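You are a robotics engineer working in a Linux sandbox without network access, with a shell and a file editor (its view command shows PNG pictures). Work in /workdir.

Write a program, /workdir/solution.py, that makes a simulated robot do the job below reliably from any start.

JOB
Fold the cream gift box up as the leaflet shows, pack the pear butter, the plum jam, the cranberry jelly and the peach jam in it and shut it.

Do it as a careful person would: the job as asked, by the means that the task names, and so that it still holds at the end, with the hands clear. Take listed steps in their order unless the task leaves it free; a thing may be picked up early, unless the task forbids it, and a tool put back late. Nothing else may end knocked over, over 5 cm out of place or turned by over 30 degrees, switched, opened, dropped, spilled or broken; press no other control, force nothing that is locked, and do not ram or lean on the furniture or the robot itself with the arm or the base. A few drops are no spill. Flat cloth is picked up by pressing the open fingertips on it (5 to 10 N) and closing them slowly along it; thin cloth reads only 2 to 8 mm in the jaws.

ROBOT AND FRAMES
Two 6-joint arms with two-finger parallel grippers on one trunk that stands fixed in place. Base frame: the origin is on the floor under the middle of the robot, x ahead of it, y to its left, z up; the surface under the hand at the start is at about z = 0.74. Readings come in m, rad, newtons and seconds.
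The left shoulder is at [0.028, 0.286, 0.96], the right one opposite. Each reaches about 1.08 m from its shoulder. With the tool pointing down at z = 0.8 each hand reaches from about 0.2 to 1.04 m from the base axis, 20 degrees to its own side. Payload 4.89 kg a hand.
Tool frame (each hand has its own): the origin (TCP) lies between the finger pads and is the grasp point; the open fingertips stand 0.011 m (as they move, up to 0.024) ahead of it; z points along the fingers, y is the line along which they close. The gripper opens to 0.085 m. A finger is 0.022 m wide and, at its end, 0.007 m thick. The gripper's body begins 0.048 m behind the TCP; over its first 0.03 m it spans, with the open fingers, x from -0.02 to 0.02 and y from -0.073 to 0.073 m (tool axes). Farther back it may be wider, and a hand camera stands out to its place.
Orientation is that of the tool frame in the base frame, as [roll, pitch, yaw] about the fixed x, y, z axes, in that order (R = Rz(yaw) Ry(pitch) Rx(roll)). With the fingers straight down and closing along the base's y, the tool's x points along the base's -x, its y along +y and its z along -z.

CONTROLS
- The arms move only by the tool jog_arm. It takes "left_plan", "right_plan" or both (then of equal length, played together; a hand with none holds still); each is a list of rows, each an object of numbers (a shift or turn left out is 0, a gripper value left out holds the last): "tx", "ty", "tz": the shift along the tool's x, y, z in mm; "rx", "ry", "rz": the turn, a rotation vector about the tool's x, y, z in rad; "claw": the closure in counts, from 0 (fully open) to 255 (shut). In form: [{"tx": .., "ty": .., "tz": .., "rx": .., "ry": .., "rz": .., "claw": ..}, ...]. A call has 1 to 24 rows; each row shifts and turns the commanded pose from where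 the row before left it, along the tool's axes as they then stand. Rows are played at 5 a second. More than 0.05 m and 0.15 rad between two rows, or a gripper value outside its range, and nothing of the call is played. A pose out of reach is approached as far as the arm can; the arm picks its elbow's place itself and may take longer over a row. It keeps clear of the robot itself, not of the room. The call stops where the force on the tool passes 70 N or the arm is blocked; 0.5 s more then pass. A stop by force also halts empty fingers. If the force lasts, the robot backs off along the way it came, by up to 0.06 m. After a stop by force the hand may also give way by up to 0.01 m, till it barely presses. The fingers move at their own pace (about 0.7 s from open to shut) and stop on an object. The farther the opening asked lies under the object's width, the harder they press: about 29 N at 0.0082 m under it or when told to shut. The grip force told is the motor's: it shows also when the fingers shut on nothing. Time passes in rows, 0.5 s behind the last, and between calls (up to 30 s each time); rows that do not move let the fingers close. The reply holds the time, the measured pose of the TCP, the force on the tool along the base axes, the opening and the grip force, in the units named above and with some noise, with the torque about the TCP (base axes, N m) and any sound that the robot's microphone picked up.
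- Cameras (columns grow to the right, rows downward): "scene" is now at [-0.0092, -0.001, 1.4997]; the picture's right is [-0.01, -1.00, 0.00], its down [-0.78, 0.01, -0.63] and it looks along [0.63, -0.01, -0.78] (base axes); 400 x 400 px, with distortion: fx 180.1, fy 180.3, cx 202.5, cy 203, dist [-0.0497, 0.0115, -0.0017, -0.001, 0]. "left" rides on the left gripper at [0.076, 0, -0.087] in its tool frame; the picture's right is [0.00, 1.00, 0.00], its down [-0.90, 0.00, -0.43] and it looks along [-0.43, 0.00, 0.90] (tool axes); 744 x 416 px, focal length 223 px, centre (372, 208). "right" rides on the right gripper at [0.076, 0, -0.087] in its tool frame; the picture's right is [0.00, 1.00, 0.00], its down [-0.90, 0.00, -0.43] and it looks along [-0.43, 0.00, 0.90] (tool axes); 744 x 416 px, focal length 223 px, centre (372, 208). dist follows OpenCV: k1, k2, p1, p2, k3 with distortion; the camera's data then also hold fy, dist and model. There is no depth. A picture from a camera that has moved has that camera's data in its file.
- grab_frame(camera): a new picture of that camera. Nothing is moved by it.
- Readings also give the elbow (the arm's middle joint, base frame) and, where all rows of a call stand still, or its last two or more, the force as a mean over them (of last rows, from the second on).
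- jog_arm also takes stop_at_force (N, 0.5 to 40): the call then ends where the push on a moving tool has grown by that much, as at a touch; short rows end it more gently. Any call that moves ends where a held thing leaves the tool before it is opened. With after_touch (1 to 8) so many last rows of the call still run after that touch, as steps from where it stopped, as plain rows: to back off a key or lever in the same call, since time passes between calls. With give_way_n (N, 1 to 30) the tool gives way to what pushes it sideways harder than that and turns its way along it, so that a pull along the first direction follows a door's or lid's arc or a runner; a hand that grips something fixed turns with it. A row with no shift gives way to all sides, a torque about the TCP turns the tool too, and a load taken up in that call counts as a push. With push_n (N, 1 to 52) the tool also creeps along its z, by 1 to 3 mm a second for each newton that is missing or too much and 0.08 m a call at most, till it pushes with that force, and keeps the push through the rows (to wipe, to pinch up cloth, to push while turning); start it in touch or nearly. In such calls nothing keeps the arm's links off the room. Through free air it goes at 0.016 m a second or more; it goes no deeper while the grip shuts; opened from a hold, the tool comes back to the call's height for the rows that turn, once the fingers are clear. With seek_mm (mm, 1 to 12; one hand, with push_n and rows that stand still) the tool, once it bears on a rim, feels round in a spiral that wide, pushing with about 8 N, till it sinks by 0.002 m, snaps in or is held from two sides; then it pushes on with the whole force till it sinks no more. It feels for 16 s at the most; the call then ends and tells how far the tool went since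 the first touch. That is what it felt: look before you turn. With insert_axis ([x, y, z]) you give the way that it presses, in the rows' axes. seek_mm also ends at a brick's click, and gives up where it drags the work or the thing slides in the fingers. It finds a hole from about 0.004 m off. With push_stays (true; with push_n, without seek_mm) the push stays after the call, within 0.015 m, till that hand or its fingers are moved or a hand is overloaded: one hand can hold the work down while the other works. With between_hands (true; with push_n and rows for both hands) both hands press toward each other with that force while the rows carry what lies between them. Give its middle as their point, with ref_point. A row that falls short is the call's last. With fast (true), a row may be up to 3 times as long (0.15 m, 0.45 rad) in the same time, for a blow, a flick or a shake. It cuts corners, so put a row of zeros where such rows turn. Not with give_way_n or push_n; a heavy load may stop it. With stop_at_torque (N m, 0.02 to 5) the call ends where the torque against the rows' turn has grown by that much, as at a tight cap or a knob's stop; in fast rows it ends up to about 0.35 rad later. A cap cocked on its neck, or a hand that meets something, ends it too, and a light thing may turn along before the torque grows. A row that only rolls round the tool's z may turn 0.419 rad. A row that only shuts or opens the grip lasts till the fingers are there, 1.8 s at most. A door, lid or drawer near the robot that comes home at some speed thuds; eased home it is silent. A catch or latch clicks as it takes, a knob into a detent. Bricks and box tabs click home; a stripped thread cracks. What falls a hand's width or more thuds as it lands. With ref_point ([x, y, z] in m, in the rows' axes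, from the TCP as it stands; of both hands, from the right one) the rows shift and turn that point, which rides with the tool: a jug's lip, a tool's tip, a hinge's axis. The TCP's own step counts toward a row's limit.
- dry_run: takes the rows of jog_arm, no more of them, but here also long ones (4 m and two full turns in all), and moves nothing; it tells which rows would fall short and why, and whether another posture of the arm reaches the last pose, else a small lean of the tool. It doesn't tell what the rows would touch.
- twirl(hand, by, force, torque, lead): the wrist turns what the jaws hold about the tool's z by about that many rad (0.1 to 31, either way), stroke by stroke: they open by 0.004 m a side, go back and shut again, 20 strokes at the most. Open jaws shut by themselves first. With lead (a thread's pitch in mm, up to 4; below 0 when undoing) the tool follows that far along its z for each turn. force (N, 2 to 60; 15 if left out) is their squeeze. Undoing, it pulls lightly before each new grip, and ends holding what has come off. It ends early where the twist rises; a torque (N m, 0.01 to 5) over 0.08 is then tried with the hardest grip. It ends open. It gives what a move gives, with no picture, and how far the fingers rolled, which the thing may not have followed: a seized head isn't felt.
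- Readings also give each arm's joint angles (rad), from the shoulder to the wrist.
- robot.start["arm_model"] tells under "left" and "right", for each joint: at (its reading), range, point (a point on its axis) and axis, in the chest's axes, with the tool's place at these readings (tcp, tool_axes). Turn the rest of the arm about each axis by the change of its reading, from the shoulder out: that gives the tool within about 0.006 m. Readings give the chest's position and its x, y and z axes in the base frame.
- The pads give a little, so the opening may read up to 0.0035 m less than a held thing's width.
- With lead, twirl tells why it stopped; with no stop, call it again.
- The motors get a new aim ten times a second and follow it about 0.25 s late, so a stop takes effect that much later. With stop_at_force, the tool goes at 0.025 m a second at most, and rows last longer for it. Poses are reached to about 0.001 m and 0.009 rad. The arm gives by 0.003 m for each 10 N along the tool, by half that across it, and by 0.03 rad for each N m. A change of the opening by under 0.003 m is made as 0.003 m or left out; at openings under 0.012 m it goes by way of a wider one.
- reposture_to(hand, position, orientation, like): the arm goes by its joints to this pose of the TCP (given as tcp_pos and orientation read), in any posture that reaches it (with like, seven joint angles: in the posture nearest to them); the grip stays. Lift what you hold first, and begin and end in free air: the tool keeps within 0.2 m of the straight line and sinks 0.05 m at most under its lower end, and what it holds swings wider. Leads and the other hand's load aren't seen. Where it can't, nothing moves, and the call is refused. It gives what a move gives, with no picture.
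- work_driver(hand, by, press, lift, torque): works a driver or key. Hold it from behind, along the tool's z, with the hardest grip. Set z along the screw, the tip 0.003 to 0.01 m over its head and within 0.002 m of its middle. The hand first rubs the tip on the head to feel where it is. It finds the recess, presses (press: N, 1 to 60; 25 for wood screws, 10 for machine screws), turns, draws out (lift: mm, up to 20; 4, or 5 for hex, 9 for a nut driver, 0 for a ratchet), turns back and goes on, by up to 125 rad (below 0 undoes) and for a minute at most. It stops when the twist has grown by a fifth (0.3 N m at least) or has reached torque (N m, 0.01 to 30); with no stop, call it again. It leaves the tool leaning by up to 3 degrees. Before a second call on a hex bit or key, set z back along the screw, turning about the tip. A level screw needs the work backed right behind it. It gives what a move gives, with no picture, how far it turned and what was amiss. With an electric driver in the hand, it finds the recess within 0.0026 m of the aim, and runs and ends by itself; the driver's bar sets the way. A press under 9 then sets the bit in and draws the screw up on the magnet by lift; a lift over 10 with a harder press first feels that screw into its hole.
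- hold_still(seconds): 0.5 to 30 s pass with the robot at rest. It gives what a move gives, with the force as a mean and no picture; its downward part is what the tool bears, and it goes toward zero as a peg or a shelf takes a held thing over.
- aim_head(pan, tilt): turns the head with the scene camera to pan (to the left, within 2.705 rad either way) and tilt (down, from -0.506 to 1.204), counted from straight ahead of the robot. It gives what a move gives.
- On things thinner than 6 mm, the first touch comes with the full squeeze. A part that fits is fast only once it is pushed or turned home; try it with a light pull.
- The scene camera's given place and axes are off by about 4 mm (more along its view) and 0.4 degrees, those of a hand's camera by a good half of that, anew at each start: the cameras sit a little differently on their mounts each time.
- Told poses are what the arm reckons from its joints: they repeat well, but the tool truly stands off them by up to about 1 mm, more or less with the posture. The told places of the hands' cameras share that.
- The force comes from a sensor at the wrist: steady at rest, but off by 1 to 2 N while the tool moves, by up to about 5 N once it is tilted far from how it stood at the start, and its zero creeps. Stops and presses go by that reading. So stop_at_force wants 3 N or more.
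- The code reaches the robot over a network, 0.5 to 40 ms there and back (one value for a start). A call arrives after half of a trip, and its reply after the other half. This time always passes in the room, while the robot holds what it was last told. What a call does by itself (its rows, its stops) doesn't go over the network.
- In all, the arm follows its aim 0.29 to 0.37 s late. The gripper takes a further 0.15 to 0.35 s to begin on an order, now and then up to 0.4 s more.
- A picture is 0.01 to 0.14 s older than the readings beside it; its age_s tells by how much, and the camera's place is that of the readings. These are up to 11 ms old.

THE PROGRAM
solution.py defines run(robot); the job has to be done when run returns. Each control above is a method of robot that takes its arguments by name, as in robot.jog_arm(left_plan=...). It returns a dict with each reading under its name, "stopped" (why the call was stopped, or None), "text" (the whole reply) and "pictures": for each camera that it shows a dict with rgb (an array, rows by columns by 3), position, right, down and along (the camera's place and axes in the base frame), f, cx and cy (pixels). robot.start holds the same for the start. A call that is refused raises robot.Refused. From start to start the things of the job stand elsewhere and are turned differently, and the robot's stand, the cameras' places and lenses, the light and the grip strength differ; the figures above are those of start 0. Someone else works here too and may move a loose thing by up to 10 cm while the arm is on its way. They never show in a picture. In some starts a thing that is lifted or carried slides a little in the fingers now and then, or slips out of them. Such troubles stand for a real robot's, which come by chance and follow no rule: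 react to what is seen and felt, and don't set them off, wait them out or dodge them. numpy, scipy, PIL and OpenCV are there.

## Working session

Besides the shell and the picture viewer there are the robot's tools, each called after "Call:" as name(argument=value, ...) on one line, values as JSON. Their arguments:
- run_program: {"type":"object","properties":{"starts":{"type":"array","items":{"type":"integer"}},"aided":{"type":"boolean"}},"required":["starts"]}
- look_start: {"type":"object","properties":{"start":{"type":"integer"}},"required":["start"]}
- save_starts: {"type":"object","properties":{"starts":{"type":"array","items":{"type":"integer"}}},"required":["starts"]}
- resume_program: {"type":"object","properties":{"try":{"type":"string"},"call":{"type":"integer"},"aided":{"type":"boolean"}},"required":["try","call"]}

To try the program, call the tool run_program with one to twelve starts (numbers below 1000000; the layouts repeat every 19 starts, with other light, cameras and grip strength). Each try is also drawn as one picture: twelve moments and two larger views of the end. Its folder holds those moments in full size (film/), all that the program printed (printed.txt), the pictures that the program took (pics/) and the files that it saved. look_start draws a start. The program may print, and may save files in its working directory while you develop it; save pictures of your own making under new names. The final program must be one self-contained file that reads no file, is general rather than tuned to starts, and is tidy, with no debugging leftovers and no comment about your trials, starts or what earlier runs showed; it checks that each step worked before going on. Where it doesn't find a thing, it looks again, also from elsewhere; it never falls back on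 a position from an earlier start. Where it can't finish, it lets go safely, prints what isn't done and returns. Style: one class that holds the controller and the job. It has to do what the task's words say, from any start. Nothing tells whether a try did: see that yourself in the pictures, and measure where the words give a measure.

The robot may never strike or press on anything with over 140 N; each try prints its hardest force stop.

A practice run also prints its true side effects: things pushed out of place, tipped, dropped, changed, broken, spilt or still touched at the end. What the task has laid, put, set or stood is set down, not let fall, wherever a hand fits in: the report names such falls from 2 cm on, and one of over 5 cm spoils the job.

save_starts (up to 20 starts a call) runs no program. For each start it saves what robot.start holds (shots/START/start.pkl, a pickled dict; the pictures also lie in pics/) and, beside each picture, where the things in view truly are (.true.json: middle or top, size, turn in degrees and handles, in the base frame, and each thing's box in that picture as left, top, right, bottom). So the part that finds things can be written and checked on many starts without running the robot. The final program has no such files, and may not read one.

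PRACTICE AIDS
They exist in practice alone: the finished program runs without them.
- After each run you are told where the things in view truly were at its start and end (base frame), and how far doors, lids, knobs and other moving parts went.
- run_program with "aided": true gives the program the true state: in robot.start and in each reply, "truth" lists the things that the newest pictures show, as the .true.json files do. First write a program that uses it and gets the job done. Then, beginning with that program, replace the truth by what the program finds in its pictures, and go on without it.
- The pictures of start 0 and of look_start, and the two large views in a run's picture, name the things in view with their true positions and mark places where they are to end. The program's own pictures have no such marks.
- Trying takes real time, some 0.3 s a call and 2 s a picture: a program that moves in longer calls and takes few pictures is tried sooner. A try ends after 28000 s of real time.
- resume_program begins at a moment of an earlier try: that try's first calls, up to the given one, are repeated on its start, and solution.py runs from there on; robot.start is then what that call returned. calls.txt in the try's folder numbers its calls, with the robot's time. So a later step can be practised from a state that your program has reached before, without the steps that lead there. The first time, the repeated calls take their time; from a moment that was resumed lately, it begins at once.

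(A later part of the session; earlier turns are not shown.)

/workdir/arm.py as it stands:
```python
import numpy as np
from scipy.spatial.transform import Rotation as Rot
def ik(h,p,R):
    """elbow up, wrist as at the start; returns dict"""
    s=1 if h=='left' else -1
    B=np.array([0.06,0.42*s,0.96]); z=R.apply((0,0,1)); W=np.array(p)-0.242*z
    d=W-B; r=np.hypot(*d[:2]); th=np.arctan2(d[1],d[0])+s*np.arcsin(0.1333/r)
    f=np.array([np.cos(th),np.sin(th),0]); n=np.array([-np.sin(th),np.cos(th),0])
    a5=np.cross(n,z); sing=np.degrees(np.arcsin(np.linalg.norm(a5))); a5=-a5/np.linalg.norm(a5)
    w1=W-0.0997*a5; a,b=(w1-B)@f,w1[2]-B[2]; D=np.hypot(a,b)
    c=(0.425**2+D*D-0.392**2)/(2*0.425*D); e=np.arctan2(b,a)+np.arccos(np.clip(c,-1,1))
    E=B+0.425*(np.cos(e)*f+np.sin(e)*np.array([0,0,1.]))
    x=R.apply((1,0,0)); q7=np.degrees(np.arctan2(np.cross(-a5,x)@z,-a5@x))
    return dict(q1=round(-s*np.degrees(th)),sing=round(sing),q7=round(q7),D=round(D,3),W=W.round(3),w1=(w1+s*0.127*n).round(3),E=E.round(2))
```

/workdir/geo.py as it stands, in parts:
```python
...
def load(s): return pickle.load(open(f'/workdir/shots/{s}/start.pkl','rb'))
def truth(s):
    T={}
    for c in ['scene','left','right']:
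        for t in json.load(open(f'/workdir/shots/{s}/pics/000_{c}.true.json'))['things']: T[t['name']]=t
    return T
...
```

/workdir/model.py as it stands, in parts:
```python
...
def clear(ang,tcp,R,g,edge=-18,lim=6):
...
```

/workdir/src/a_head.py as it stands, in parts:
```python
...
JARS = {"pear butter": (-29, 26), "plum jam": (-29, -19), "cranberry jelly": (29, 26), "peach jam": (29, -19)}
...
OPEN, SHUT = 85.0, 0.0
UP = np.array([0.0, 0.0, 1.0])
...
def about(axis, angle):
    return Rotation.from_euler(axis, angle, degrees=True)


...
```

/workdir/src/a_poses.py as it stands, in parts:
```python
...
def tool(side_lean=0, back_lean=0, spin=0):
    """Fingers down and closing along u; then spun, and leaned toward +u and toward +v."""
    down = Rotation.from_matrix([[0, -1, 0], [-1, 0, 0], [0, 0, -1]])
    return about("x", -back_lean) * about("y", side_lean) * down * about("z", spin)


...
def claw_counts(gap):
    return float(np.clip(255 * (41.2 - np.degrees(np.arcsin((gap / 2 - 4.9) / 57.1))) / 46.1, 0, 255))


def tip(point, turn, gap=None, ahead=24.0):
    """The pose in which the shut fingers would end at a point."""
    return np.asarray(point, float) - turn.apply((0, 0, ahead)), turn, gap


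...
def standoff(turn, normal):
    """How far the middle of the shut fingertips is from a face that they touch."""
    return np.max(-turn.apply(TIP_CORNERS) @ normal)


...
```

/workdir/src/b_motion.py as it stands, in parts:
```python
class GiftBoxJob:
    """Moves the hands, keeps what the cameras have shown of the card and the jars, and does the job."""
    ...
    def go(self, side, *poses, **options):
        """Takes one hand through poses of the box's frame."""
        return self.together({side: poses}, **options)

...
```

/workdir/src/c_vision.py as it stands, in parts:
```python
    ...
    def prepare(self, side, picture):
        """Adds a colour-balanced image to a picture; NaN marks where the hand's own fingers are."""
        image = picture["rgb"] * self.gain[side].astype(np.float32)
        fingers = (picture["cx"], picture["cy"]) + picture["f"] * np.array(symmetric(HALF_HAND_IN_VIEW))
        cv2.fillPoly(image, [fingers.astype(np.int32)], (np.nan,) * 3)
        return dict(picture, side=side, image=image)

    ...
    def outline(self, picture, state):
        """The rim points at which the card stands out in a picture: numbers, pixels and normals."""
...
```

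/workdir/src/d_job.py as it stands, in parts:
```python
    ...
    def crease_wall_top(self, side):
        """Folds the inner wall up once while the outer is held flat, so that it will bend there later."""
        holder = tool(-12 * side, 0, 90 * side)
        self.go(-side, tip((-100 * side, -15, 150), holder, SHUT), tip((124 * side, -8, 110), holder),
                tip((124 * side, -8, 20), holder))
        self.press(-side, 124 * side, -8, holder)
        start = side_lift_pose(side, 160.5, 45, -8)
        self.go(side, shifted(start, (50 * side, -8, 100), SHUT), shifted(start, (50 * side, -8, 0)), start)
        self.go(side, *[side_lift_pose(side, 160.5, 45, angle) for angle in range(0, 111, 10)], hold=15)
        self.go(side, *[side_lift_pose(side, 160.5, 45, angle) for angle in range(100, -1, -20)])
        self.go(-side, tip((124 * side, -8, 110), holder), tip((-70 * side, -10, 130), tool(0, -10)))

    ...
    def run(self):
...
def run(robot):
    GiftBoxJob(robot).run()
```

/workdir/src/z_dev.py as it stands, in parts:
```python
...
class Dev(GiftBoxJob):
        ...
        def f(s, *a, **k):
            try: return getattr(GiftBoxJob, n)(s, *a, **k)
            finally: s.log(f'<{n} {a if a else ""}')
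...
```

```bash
        if not self.go(LEFT, *map(lid_push_pose, (72, 80, 86)), step=2, touch=14):
            raise RuntimeError("the tuck flap did not go in behind the front wall")
        self.go(LEFT, shifted(lid_push_pose(86), 15 * UP), shifted(lid_push_pose(86, 92), 20 * UP),
                lid_push_pose(86, 92), step=10)
        self.go(LEFT, lid_push_pose(92, 92), step=1.5, touch=8)
        self.wait(10)
        self.go(LEFT, shifted(lid_push_pose(90, 92), 70 * UP), step=10)
        self.card.update({"tuck": 90.0, "left wing": 90.0, "right wing": 90.0})
        self.look(lid=(30, 94))

    def run(self):
        stages = [
            ("clear the jars off the work place", self.clear_jars),
            ("lay the blank at the table's edge", self.drag_to_edge),
            ("fold the back wall", self.fold_back_wall),
            ("fold the front wall", self.fold_front_wall),
            ("fold the right ears", lambda: self.fold_ears(RIGHT)),
            ("lock the right wall", lambda: self.fold_side(RIGHT)),
            ("fold the left ears", lambda: self.fold_ears(LEFT)),
            ("lock the left wall", lambda: self.fold_side(LEFT)),
            ("slide the box back from the edge", self.slide_onto_table),
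            ("pack the jars", self.pack),
            ("fold the tuck flap", self.crease_tuck),
            ("fold the wings", self.fold_wings),
            ("shut the lid", self.shut_lid),
        ]
        for index, (_, stage) in enumerate(stages):
            try:
                stage()
            except (RuntimeError, self.robot.Refused) as trouble:
                print(f"Stopped: {trouble}. Not done: {'; '.join(name for name, _ in stages[index:])}.")
                return
        print("The box is folded, packed and shut.")


def run(robot):
    GiftBoxJob(robot).run()
E
python - <<'E'
s=open('/workdir/src/a_poses.py').read()
s=s.replace('''def ready_pose(''','''JAR_GRIP, GRIP_HEIGHT = tool(0, -23), 40.0
# Views of the table: the TCP's distance from the middle, its x and height, the lean and the spin.
SURVEY_VIEWS = [(220, 620, 400, -10, 0), (250, 740, 400, 0, 90), (330, 680, 340, -20, 0), (150, 660, 360, 0, 90)]


def ready_pose(''',1)
open('/workdir/src/a_poses.py','w').write(s)
s=open('/workdir/src/c_vision.py').read()
a=s.index('    def balance(self'); b=s.index('    # ------------------------------------------------------------------ seeing the table')
s=s[:a]+'''    def balance(self, pictures):
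        """Sets one camera's gains so that the flat blank shows in its known colour."""
        inner = placed(panel_frames(self.card), RIM * (0.6, 0.3, 1, 1), 0 * RIM_PANEL)[None]
        colours = np.vstack([self.seen(picture, inner)[0] for picture in pictures])
        if np.isfinite(colours).any():
            self.gain[pictures[0]["side"]] *= CARD_COLOUR / np.nanmedian(colours, axis=0)

'''+s[b:]
s=s.replace('JAR_RADIUS - 4, angle','JAR_RADIUS - step - 1, angle').replace('JAR_RADIUS + 3.5, angle','JAR_RADIUS + step + 0.5, angle')
s+='''
    def jar_maps(self, pictures, xs, ys):
        """For each jar and each place of a grid, how surely the pictures show it standing there."""
        total, count = np.zeros((len(JARS), len(xs), len(ys))), 0
        for picture in pictures:
            score, colour = self.jar_evidence(picture, xs, ys)
            kinds = self.jar_kind(colour)
            total += [np.where(kinds == kind, np.nan_to_num(score), 0) for kind in range(len(JARS))]
            count += np.isfinite(score)
        return dict(zip(JARS, total / np.maximum(count, min(2, len(pictures)))))

    def find_jars(self, pictures, names):
        """Finds these jars anywhere on the table, the plainest first; returns whether all were seen."""
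        xs, ys = np.arange(self.edge[0] - 5, 1080, 3.0), np.arange(-660, 660, 3.0)
        places = plane(xs, ys, 0)[..., :2]
        maps = self.jar_maps(pictures, xs, ys)
        names, sure = list(names), True
        while names:
            name = max(names, key=lambda name: maps[name].max())
            names.remove(name)
            sure &= maps[name].max() > 0.1
            self.jars[name] = places.reshape(-1, 2)[maps[name].argmax()]
            for scores in maps.values():
                scores[np.linalg.norm(places - self.jars[name], axis=2) < 36] = 0
        return sure

    def centre_jar(self, picture, name):
        """Finds a jar exactly in a close picture, near where it was; returns whether it is there."""
        for reach, step in ((150, 2.5), (30, 1.0)):
            xs, ys = (np.arange(middle - reach, middle + reach, step) for middle in self.jars[name])
            scores = self.jar_maps([picture], xs, ys)[name]
            if scores.max() < 0.12:
                return False
            row, column = np.unravel_index(scores.argmax(), scores.shape)
            self.jars[name] = np.array([xs[row], ys[column]])
        return True
'''
open('/workdir/src/c_vision.py','w').write(s)
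E
cat > src/z_dev.py <<'E'


# ======================================================================= DEV ONLY
import pickle, time, warnings, os
np.set_printoptions(precision=1, suppress=True, linewidth=220)
NAMES = {'front wall': 'front', 'back wall': 'back', 'tuck flap': 'tuck', 'left lid wing': 'left wing', 'right lid wing': 'right wing'}
def abbr(n): return {'front': 'F', 'back': 'B', 'lid': 'L', 'tuck': 'T'}.get(n) or ''.join(w[0] for w in n.split())
class Spy:
    def __init__(s, robot):
        s.r = robot; s.start = robot.start; s.Refused = robot.Refused; s.T = {}; s.n = OPT.get('n', 0); s.t = 0; s.eat(robot.start); s.n -= 1
    def eat(s, r):
        s.n += 1; s.t = r.get('t', s.t)
        t = r.get('truth', [])
        for x in (t['things'] if isinstance(t, dict) else t):
            n = x['name'].replace('cream gift box ', ''); s.T[NAMES.get(n, n)] = x
        for l in r.get('text', '').split('\n'):
            if l.startswith(('heard',)) or 'reach' in l: print(f'  [{s.n}]', l[:150])
        if r.get('stopped'): print(f'  [{s.n}] STOP', r['stopped'][:110])
        return r
    def __getattr__(s, k):
        f = getattr(s.r, k); return lambda **kw: s.eat(f(**kw))
class Dev(GiftBoxJob):
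    last = {}
    def true(s):
        T = s.robot.T; b = T.get('cream gift box')
        if not b: return None
        st = dict(s.card, x=b['centre'][0] * 1000, y=b['centre'][1] * 1000, yaw=b['yaw'])
        st.update({n: T[n]['now'] for n in PANELS if n in T and 'now' in T[n]}); return st
    def log(s, tag):
        t = s.true(); o = f'[{s.robot.n}] {s.robot.t:.0f}s {tag}'
        if t:
            ch = {n: round(t[n]) for n in PANELS if n != 'floor'}
            o += ' | ' + ' '.join(f'{abbr(n)}={v}' for n, v in ch.items() if abs(v - s.last.get(n, 0)) > 1.5); s.last = {n: v if abs(v - s.last.get(n, 0)) > 1.5 else s.last.get(n, 0) for n, v in ch.items()}
            o += f" | box {s.in_box((t['x'], t['y']))} {t['yaw'] - s.card['yaw']:.1f}"
            if s.robot.T['cream gift box'].get('tilt'): o += f" tilt {s.robot.T['cream gift box']['tilt']}"
        print(o)
    def move(s, paths, **kw):
        r = super().move(paths, **kw)
        if OPT.get('verbose'):
            s.log(' '.join(f"{HAND[k][0]}{np.r_[s.in_box(tip(s.measured(k)[0], s.measured(k)[1], None, -24)[0]), tip(s.measured(k)[0], s.measured(k)[1], None, -24)[0][2] - TABLE_Z]} F{s.force(k)} g{s.gap(k):.1f}" for k in paths))
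        return r
    def dump(s, tag, **kw):
        for p in kw.get('pictures', []): assert 'rgb' in p
        kw['pictures'] = [{k: v for k, v in p.items() if k != 'image'} for p in kw.get('pictures', [])]
        pickle.dump(dict(kw, true=s.true(), T=s.robot.T, mount=s.mount, gain=s.gain, edge=s.edge, jars=dict(s.jars)), open(f'{s.robot.n:03d}_{tag}.pkl', 'wb'))
    def read_card(s, pictures, expected, *a, **k):
        before = dict(s.card); t0 = time.time(); r = super().read_card(pictures, expected, *a, **k); t = s.true()
        s.dump('look', pictures=pictures, before=before, expected=expected, after=dict(s.card))
        if t: s.log(f'LOOK {r:.2f} {time.time() - t0:.0f}s err ' + ' '.join(f'{abbr(n)}{s.card[n] - t[n]:+.0f}' for n in PANELS if abs(s.card[n] - t[n]) > 3))
        else: s.log(f'LOOK {r:.2f} ' + ' '.join(f'{abbr(n)}={s.card[n]:.0f}' for n in PANELS if abs(s.card[n] - before[n]) > 3))
        if t and OPT.get('cheat'):
            if np.hypot(*s.in_box((t['x'], t['y']))) < 2.5 and abs(t['yaw'] - s.card['yaw']) < 1: t.update({k: s.card[k] for k in ('x', 'y', 'yaw')})
            s.card = t
        return r
    def jerr(s, n):
        t = s.robot.T.get(n); return f"{n[:4]} {s.jars[n].round()}" + (f" e{s.jars[n] - np.array(t['centre'][:2]) * 1000}" + (f" TILT{t['tilt']}" if t.get('tilt') else '') if t else '')
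    def find_jars(s, pictures, *a):
        r = super().find_jars(pictures, *a); s.dump('jars', pictures=pictures, after=dict(s.card))
        s.log(f'jars {r} edge {s.edge[0]:.0f},{s.edge[1]} ' + ' '.join(s.jerr(n) for n in s.jars)); return r
    def centre_jar(s, picture, name):
        before = dict(s.jars); r = super().centre_jar(picture, name); s.dump('close', pictures=[picture], name=name, before=before, after=dict(s.card))
        print(f'  [{s.robot.n}] close', r, s.jerr(name)); return r
    def match_blank(s, pictures):
        r = super().match_blank(pictures); print(f"  [{s.robot.n}] match {r:.2f} {s.card['x']:.0f} {s.card['y']:.0f} {s.card['yaw']:.0f}"); return r
for _n in [n for n in vars(GiftBoxJob) if n.startswith(('fold_', 'crease_', 'shut_', 'drag_', 'square_', 'slide_', 'put_', 'park_'))]:
    def _wrap(n):
        def f(s, *a, **k):
            try: return getattr(GiftBoxJob, n)(s, *a, **k)
            finally: s.log(f'<{n} {a if a else ""}')
        return f
    setattr(Dev, _n, _wrap(_n))
def run(robot):
    job = Dev(Spy(robot))
    if 'main' in OPT: OPT['main'](job)
    else: job.run()
E
cat > build.sh <<'E'
#!/bin/bash
# ./build.sh            -> final program;  ./build.sh 'dict(cheat=1)' [extra.py] -> with dev logging
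cd /workdir; cat src/a_head.py src/a_poses.py src/b_motion.py src/c_vision.py src/d_job.py > solution.py
if [ -n "$1" ]; then cat src/z_dev.py $2 >> solution.py; echo "OPT = $1" >> solution.py; fi
python -m py_compile solution.py && wc -l solution.py
E
chmod +x build.sh; ./build.sh 'dict(cheat=1)'
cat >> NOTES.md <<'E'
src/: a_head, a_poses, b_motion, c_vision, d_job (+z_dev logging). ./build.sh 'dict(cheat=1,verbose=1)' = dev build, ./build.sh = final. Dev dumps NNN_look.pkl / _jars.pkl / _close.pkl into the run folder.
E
```

```text
1173 solution.py
```

```bash
cd /workdir; cat > tests/common.py <<'E'
import sys,os,glob,json,time,warnings,pickle; sys.path.insert(0,'/workdir'); os.chdir('/workdir')
from geo import load,truth,pic
from PIL import Image
src=''.join(open(f'src/{n}.py').read() for n in ('a_head','a_poses','b_motion','c_vision','d_job'))
exec(compile(src,'job','exec'))
np.set_printoptions(precision=1,suppress=True,linewidth=200)
class FakeRobot:
    start=load(9)
def job(): return GiftBoxJob(FakeRobot())
def restore(f):
    d=pickle.load(open(f,'rb')); j=job(); j.mount=d['mount']; j.gain=d['gain']; j.edge=d['edge']; j.jars=dict(d['jars']); j.card=dict(d['after'])
    return j,d,[j.prepare(p['side'],p) for p in d['pictures']]
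def draw(j,p,scale=1,state=None):
    im=np.nan_to_num(p['image'],nan=0).clip(0,255).astype(np.uint8); im[np.isnan(p['image'][...,0])]=(0,0,90)
    im=cv2.resize(im,None,fx=scale,fy=scale,interpolation=cv2.INTER_CUBIC)
    _,px,_=j.outline(p,state or j.card)
    for q in px:
        if np.abs(q).max()<3000: cv2.circle(im,tuple(np.round((q+.5)*scale-.5).astype(int)),0 if scale<3 else 1,(0,0,255),-1)
    return im
E
cat > tests/t_kin.py <<'E'
from common import *
import model, arm, traceback
MAP={'tuck':'tuck','lid':'lid','front':'front','back':'back'}
for s,n in (('right','R'),('left','L')):
    MAP.update({f'{s} front ear':'fear'+n,f'{s} back ear':'bear'+n,f'{s} outer wall':'outer'+n,f'{s} wall top':'top'+n,f'{s} inner wall':'inner'+n,f'{s} wing':'wing'+n})
class R:
    Refused=KeyError
    def __init__(s): s.start=dict(load(9)); s.r=dict(s.start,stopped=None,text='heard: click'); s.rows=0; s.g={'left':85,'right':85}; s.low=[]
    def hold_still(s,seconds): s.rows+=5*seconds; return s.r
    def grab_frame(s,camera): return s.start
    def jog_arm(s,**k):
        for h in ('left','right'):
            if h+'_plan' not in k: continue
            p=np.array(s.r[h+'_tcp_pos']); Q=Rotation.from_euler('xyz',s.r[h+'_orientation']); assert len(k[h+'_plan'])<=24
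            worst={}
            for row in k[h+'_plan']:
                d=np.array([row['tx'],row['ty'],row['tz']]); rv=np.array([row['rx'],row['ry'],row['rz']]); assert np.linalg.norm(d)<=50 and np.linalg.norm(rv)<=0.15
                p=p+Q.apply(d)/1000; Q=Q*Rotation.from_rotvec(rv)
                if 'claw' in row: s.g[h]=np.interp(-row['claw'],[-claw_counts(g) for g in range(86)],range(86))
                ik=arm.ik(h,p,Q)
                if ik['sing']<20 or abs(ik['q7'])>160 or ik['D']>0.79 or ik['w1'][2]<0.83: worst['arm']=ik
                B=about('z',-J.card['yaw']); lp=B.apply(p*1000-(J.card['x'],J.card['y'],740))
                if CHECK and np.linalg.norm(d)>0:
                    for t in model.clear({MAP[n]:J.card[n] for n in MAP},lp,B*Q,s.g[h],edge=J.edge[0]-7-J.card['x'],lim=4).split('; '):
                        if t: key,v=t.split(' '); worst[key]=min(worst.get(key,(99,)),(float(v.split('@')[0]),v))
            s.r=dict(s.r,**{h+'_tcp_pos':p,h+'_orientation':Q.as_euler('xyz'),h+'_finger_gap':max(s.g[h],J.thick)/1000})
            fr=[f for f in traceback.extract_stack() if f.filename=='job' and f.name not in('go','move','together','run','<lambda>')]
            if worst and fr: print(h[0],'/'.join(f'{f.name}:{f.lineno}' for f in fr[-2:]),' '.join(f"{k}={v[1] if k!='arm' else v}" for k,v in worst.items())[:210])
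        s.rows+=len(next(iter(k.values())))+2.5
        return s.r
class K(GiftBoxJob):
    thick=0
    def find_things(s): pass
    def find_jars(s,*a): return True
    def centre_jar(s,*a): return True
    def support(s,*a): return 1
    def match_blank(s,*a): return 1
    def fit_card(s,*a,**k): return 1
    def read_card(s,p,e):
        for n in e: s.card[n]={'tuck':58}.get(n,90)
    def force(s,side): return np.array([0,0,max(0,(746-s.aim[side][0][2]+20)*0)])
    def press(s,side,u,v,turn,force=23,ahead=24):
        pose=tip((u,v,2+standoff(turn,UP)),turn,None,ahead); s.go(side,pose); return pose
    def grip(s,side,gap,hold=2):
        super().grip(side,gap,hold); n=traceback.extract_stack()[-2].name
        return {'pinch_wall':6.4,'take_jar':38,'crease_tuck':2}.get(n,gap)
    def gap(s,side): return 38
CHECK=len(sys.argv)>1
rb=R(); J=K(rb); T=truth(9); J.card.update(x=714,y=-12,yaw=-94); J.edge=(520,0); J.jars={n:np.array(T[n]['centre'][:2])*1000 for n in JARS}
J.run(); print(rb.rows/5,'s',J.jars)
E
cd tests; time python t_kin.py | cut -c1-260
```

```text
/workdir/arm.py:9: RuntimeWarning: invalid value encountered in arcsin
  a5=np.cross(n,z); sing=np.degrees(np.arcsin(np.linalg.norm(a5))); a5=-a5/np.linalg.norm(a5)
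Traceback (most recent call last):
  File "/workdir/tests/t_kin.py", line 50, in <module>
    J.run(); print(rb.rows/5,'s',J.jars)
    ~~~~~^^
  File "job", line 1089, in run
  File "job", line 843, in drag_to_edge
  File "job", line 388, in go
  File "job", line 383, in together
  File "job", line 366, in move
  File "/workdir/tests/t_kin.py", line 20, in jog_arm
    ik=arm.ik(h,p,Q)
  File "/workdir/arm.py", line 14, in ik
    return dict(q1=round(-s*np.degrees(th)),sing=round(sing),q7=round(q7),D=round(D,3),W=W.round(3),w1=(w1+s*0.127*n).round(3),E=E.round(2))
                                                 ~~~~~^^^^^^
ValueError: cannot convert float NaN to integer

real	0m2.177s
user	0m2.052s
sys	0m0.199s
```

```bash
cd /workdir; sed -i 's/np.arcsin(np.linalg.norm(a5))/np.arcsin(min(1,np.linalg.norm(a5)))/' arm.py; wc -l src/*; cd tests; time python t_kin.py | cut -c1-260; time python t_kin.py 1 | cut -c1-200 | grep -v "^. fold_ear:\|arm=" | head -90
```

```text
  151 src/a_head.py
  136 src/a_poses.py
  134 src/b_motion.py
  260 src/c_vision.py
  416 src/d_job.py
   75 src/z_dev.py
 1172 total
r fold_side:953 arm={'q1': -14, 'sing': 24, 'q7': -5, 'D': np.float64(0.289), 'W': array([ 0.4, -0.4,  0.8]), 'w1': array([ 0.3, -0.5,  0.8]), 'E': array([ 0.4, -0.5,  1.2])}
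l fold_side:953 arm={'q1': -14, 'sing': 24, 'q7': 5, 'D': np.float64(0.289), 'W': array([0.4, 0.4, 0.8]), 'w1': array([0.3, 0.5, 0.8]), 'E': array([0.4, 0.5, 1.2])}
l fold_wings:1044 arm={'q1': 26, 'sing': 64, 'q7': -9, 'D': np.float64(0.478), 'W': array([0.4, 0.1, 0.9]), 'w1': array([0.5, 0.2, 0.8]), 'E': array([0.4, 0.3, 1.2])}
r fold_wings:1044 arm={'q1': 26, 'sing': 64, 'q7': 9, 'D': np.float64(0.478), 'W': array([ 0.4, -0.1,  0.9]), 'w1': array([ 0.5, -0.2,  0.8]), 'E': array([ 0.4, -0.3,  1.2])}
l let_go:420/grip:392 arm={'q1': 26, 'sing': 64, 'q7': -9, 'D': np.float64(0.478), 'W': array([0.4, 0.1, 0.9]), 'w1': array([0.5, 0.2, 0.8]), 'E': array([0.4, 0.3, 1.2])}
l shut_lid:1048/let_go:421 arm={'q1': 29, 'sing': 62, 'q7': -10, 'D': np.float64(0.439), 'W': array([0.4, 0.1, 0.9]), 'w1': array([0.4, 0.2, 0.8]), 'E': array([0.4, 0.2, 1.2])}
r let_go:420/grip:392 arm={'q1': 26, 'sing': 64, 'q7': 9, 'D': np.float64(0.478), 'W': array([ 0.4, -0.1,  0.9]), 'w1': array([ 0.5, -0.2,  0.8]), 'E': array([ 0.4, -0.3,  1.2])}
r shut_lid:1053/let_go:421 arm={'q1': 29, 'sing': 62, 'q7': 10, 'D': np.float64(0.439), 'W': array([ 0.4, -0.1,  0.9]), 'w1': array([ 0.4, -0.2,  0.8]), 'E': array([ 0.4, -0.2,  1.2])}
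The box is folded, packed and shut.
603.2 s {'pear butter': array([726.,  29.]), 'plum jam': array([681.,  29.]), 'cranberry jelly': array([726., -29.]), 'peach jam': array([681., -29.])}
l drag_to_edge:848 finger/base=0.2@42,34,1 finger/back=0.2@41,56,1 finger/table=2.0@40,35,-1
l drag_to_edge:849 finger/base=0.2@40,-14,1 finger/back=2.7@45,56,1 finger/table=2.0@39,-1,-1
l drag_to_edge:849 finger/base=0.2@40,-50,1 finger/front=0.2@-41,-56,1 finger/table=2.0@38,-101,-1
l drag_to_edge:849 finger/front=0.2@38,-118,1 finger/table=2.0@38,-121,-1
l fold_back_wall:865 finger/front=-6.9@-9,-82,1
l fold_back_wall:867 finger/front=-3.1@-6,-79,1
l fold_back_wall:869 finger/base=0.7@-60,4,1 finger/table=2.5@-59,-2,-1
l fold_back_wall:873 finger/innerL=0.3@-191,40,1 finger/table=2.5@-189,34,-1
l fold_front_wall:884 finger/base=0.3@-84,31,1 link/outerL=2.8@-158,39,1 link/topL=2.4@-163,39,1 link/innerL=1.5@-173,40,1 palm/wingL=4.0@-137,56,104 finger/table=2.2@-82,30,-1 link/table=3.5@-174,26,
r fold_front_wall:885 finger/front=4.0@31,-118,1
r fold_front_wall:886 finger/front=-6.0@44,-118,1
l fold_ears:918/hold_box:901 finger/base=0.4@-50,1,1 finger/table=2.4@-51,2,-1
r fold_ears:920/fold_ear:913 finger/bearR=-7.2@143,68,17 link/wingR=2.7@142,56,114 cam/fearR=3.3@137,-66,49
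r fold_ears:920/fold_ear:913 finger/fearR=-7.3@143,-68,20 block/wingR=3.9@142,56,124
r fold_ears:920/fold_ear:914 block/wingR=4.0@142,56,124
l fold_side:951/crease_wall_top:927 link/tuck=1.2@84,56,173 link/lid=1.2@86,56,105 link/wingR=1.2@116,56,152 link/fearR=1.0@93,-40,61 link/bearR=2.8@93,25,57
l fold_side:951/crease_wall_top:929 link/front=-0.4@92,-56,63 link/lid=1.2@86,56,93 link/fearR=-2.5@93,-52,62 link/bearR=-2.1@93,35,60 finger/outerR=0.3@114,-2,1 link/wingR=1.2@118,56,107 finger/table
r fold_side:951/crease_wall_top:931 block/table=-0.8@311,-18,-1
r fold_side:951/crease_wall_top:932 finger/innerR=-6.6@224,-53,1
r fold_side:951/crease_wall_top:933 finger/innerR=-4.2@211,-50,1
l fold_side:951/crease_wall_top:934 link/lid=1.2@86,56,126 link/wingR=1.2@106,56,140 link/tuck=1.2@84,56,201
l fold_side:952/hold_box:901 finger/base=0.4@-50,1,1 finger/table=2.4@-51,2,-1
r fold_side:955 link/innerR=-1.6@224,-53,1
r fold_side:958/square_walls:942 finger/back=-0.9@81,56,61 finger/lid=0.1@83,56,63 link/wingR=-1.2@106,56,101 finger/bearR=3.2@93,56,62 finger/wingR=1.7@88,56,65
r fold_side:958/square_walls:946 finger/front=-1.1@42,-56,51
r fold_side:961 finger/fearR=-0.2@93,-11,30
r fold_side:961 finger/fearR=-1.9@93,-11,15
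l fold_ears:920/fold_ear:913 finger/bearL=-7.2@-140,67,32 link/wingL=2.7@-142,56,114 cam/fearL=3.3@-137,-66,49
l fold_ears:920/fold_ear:913 finger/fearL=-7.3@-143,-68,20 block/wingL=3.9@-142,56,124
l fold_ears:920/fold_ear:914 block/wingL=4.0@-142,56,124
r fold_side:951/crease_wall_top:927 link/tuck=1.2@-84,56,173 link/lid=1.2@-88,56,127 link/wingL=1.2@-109,56,161 link/fearL=1.0@-93,-40,61 link/bearL=2.8@-93,25,57
r fold_side:951/crease_wall_top:929 link/front=-0.4@-92,-56,63 link/lid=1.2@-88,56,82 link/fearL=-2.5@-93,-52,62 link/bearL=-2.1@-93,35,60 finger/outerL=0.3@-113,-14,1 link/wingL=1.2@-124,56,89 finger
l fold_side:951/crease_wall_top:931 block/table=-0.8@-311,-18,-1
l fold_side:951/crease_wall_top:932 finger/innerL=-6.6@-224,-53,1
l fold_side:951/crease_wall_top:933 finger/innerL=-4.1@-211,-53,1
r fold_side:951/crease_wall_top:934 link/lid=1.2@-88,56,117 link/wingL=1.2@-103,56,119 link/tuck=1.2@-84,56,201
l fold_side:955 link/innerL=-1.6@-224,-53,1
l fold_side:961 finger/fearL=-0.2@-93,-26,30
l fold_side:961 finger/fearL=-1.9@-93,-26,15
r slide_onto_table:977 finger/fearR=-0.8@93,-17,27 finger/bearR=-0.8@93,11,26 finger/outerR=-3.3@96,-16,28 link/outerR=-0.2@96,-17,64 finger/topR=0.1@90,54,64 link/topR=-0.2@96,-17,64 finger/innerR=-3
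l crease_tuck:1026 finger/tuck=-7.3@-48,56,188 link/tuck=-8.9@-52,56,230 finger/lid=-4.7@-40,56,171 link/lid=-1.6@-63,56,173
l crease_tuck:1027 finger/lid=-6.5@-41,56,173 finger/tuck=-6.5@-41,56,173
l fold_wings:1042 finger/wingL=-7.1@-127,56,137 link/wingL=3.1@-142,56,151
r fold_wings:1042 finger/wingR=-7.1@124,56,134 link/wingR=3.1@142,56,151
l shut_lid:1051 finger/tuck=-6.3@-51,43,181 finger/lid=-2.2@38,56,153 link/tuck=-20.2@-54,43,181 link/lid=-8.7@50,56,168 palm/tuck=-18.3@11,31,189 palm/lid=-0.7@14,56,165
l shut_lid:1055 link/lid=1.9@46,56,138 palm/lid=1.9@14,56,165 link/tuck=-16.7@-42,36,186 palm/tuck=-19.3@-24,23,194 body/tuck=-1.6@-36,7,203
l shut_lid:1058 link/tuck=-9.1@-39,36,186 palm/tuck=-19.3@-24,36,186 body/tuck=-10.5@-28,7,203 block/lid=3.9@-16,56,173 block/tuck=3.1@-18,53,175
l shut_lid:1061 block/lid=-0.8@-20,56,162 link/tuck=-2.5@-36,38,184 palm/tuck=-13.3@-24,41,183 body/tuck=-28.2@-12,7,203 block/tuck=-0.8@-18,53,175
l shut_lid:1063 block/lid=-0.8@-20,56,168 palm/tuck=-9.3@-30,36,186 body/tuck=-20.7@-22,7,203 block/tuck=-0.8@-18,20,195 link/tuck=3.6@-36,31,189
l shut_lid:1065 body/tuck=2.0@-4,7,203 block/tuck=-0.8@-18,20,195
l shut_lid:1067 block/tuck=-0.8@-18,13,200
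The box is folded, packed and shut.
603.2 s {'pear butter': array([726.,  29.]), 'plum jam': array([681.,  29.]), 'cranberry jelly': array([726., -29.]), 'peach jam': array([681., -29.])}
real	0m2.951s
user	0m2.925s
sys	0m0.224s

real	1m4.087s
user	1m4.052s
sys	0m0.231s
```

```bash
cd /workdir; python - <<'E'
s=open('src/d_job.py').read()
s=s.replace('''tip((-100 * side, -15, 150), holder, SHUT), tip((124 * side, -8, 110), holder),
                tip((124 * side, -8, 20), holder))''','''tip((-100 * side, -30, 150), holder, SHUT), tip((124 * side, -25, 110), holder),
                tip((124 * side, -8, 20), holder))''')
s=s.replace('tip((124 * side, -8, 110), holder), tip((-70 * side, -10, 130), tool(0, -10))','tip((124 * side, -8, 30), holder), tip((124 * side, -25, 110), holder),\n                tip((-70 * side, -20, 130), tool(0, -10))')
open('src/d_job.py','w').write(s)
E
./build.sh 'dict(cheat=1)'
```

```text
1174 solution.py
```

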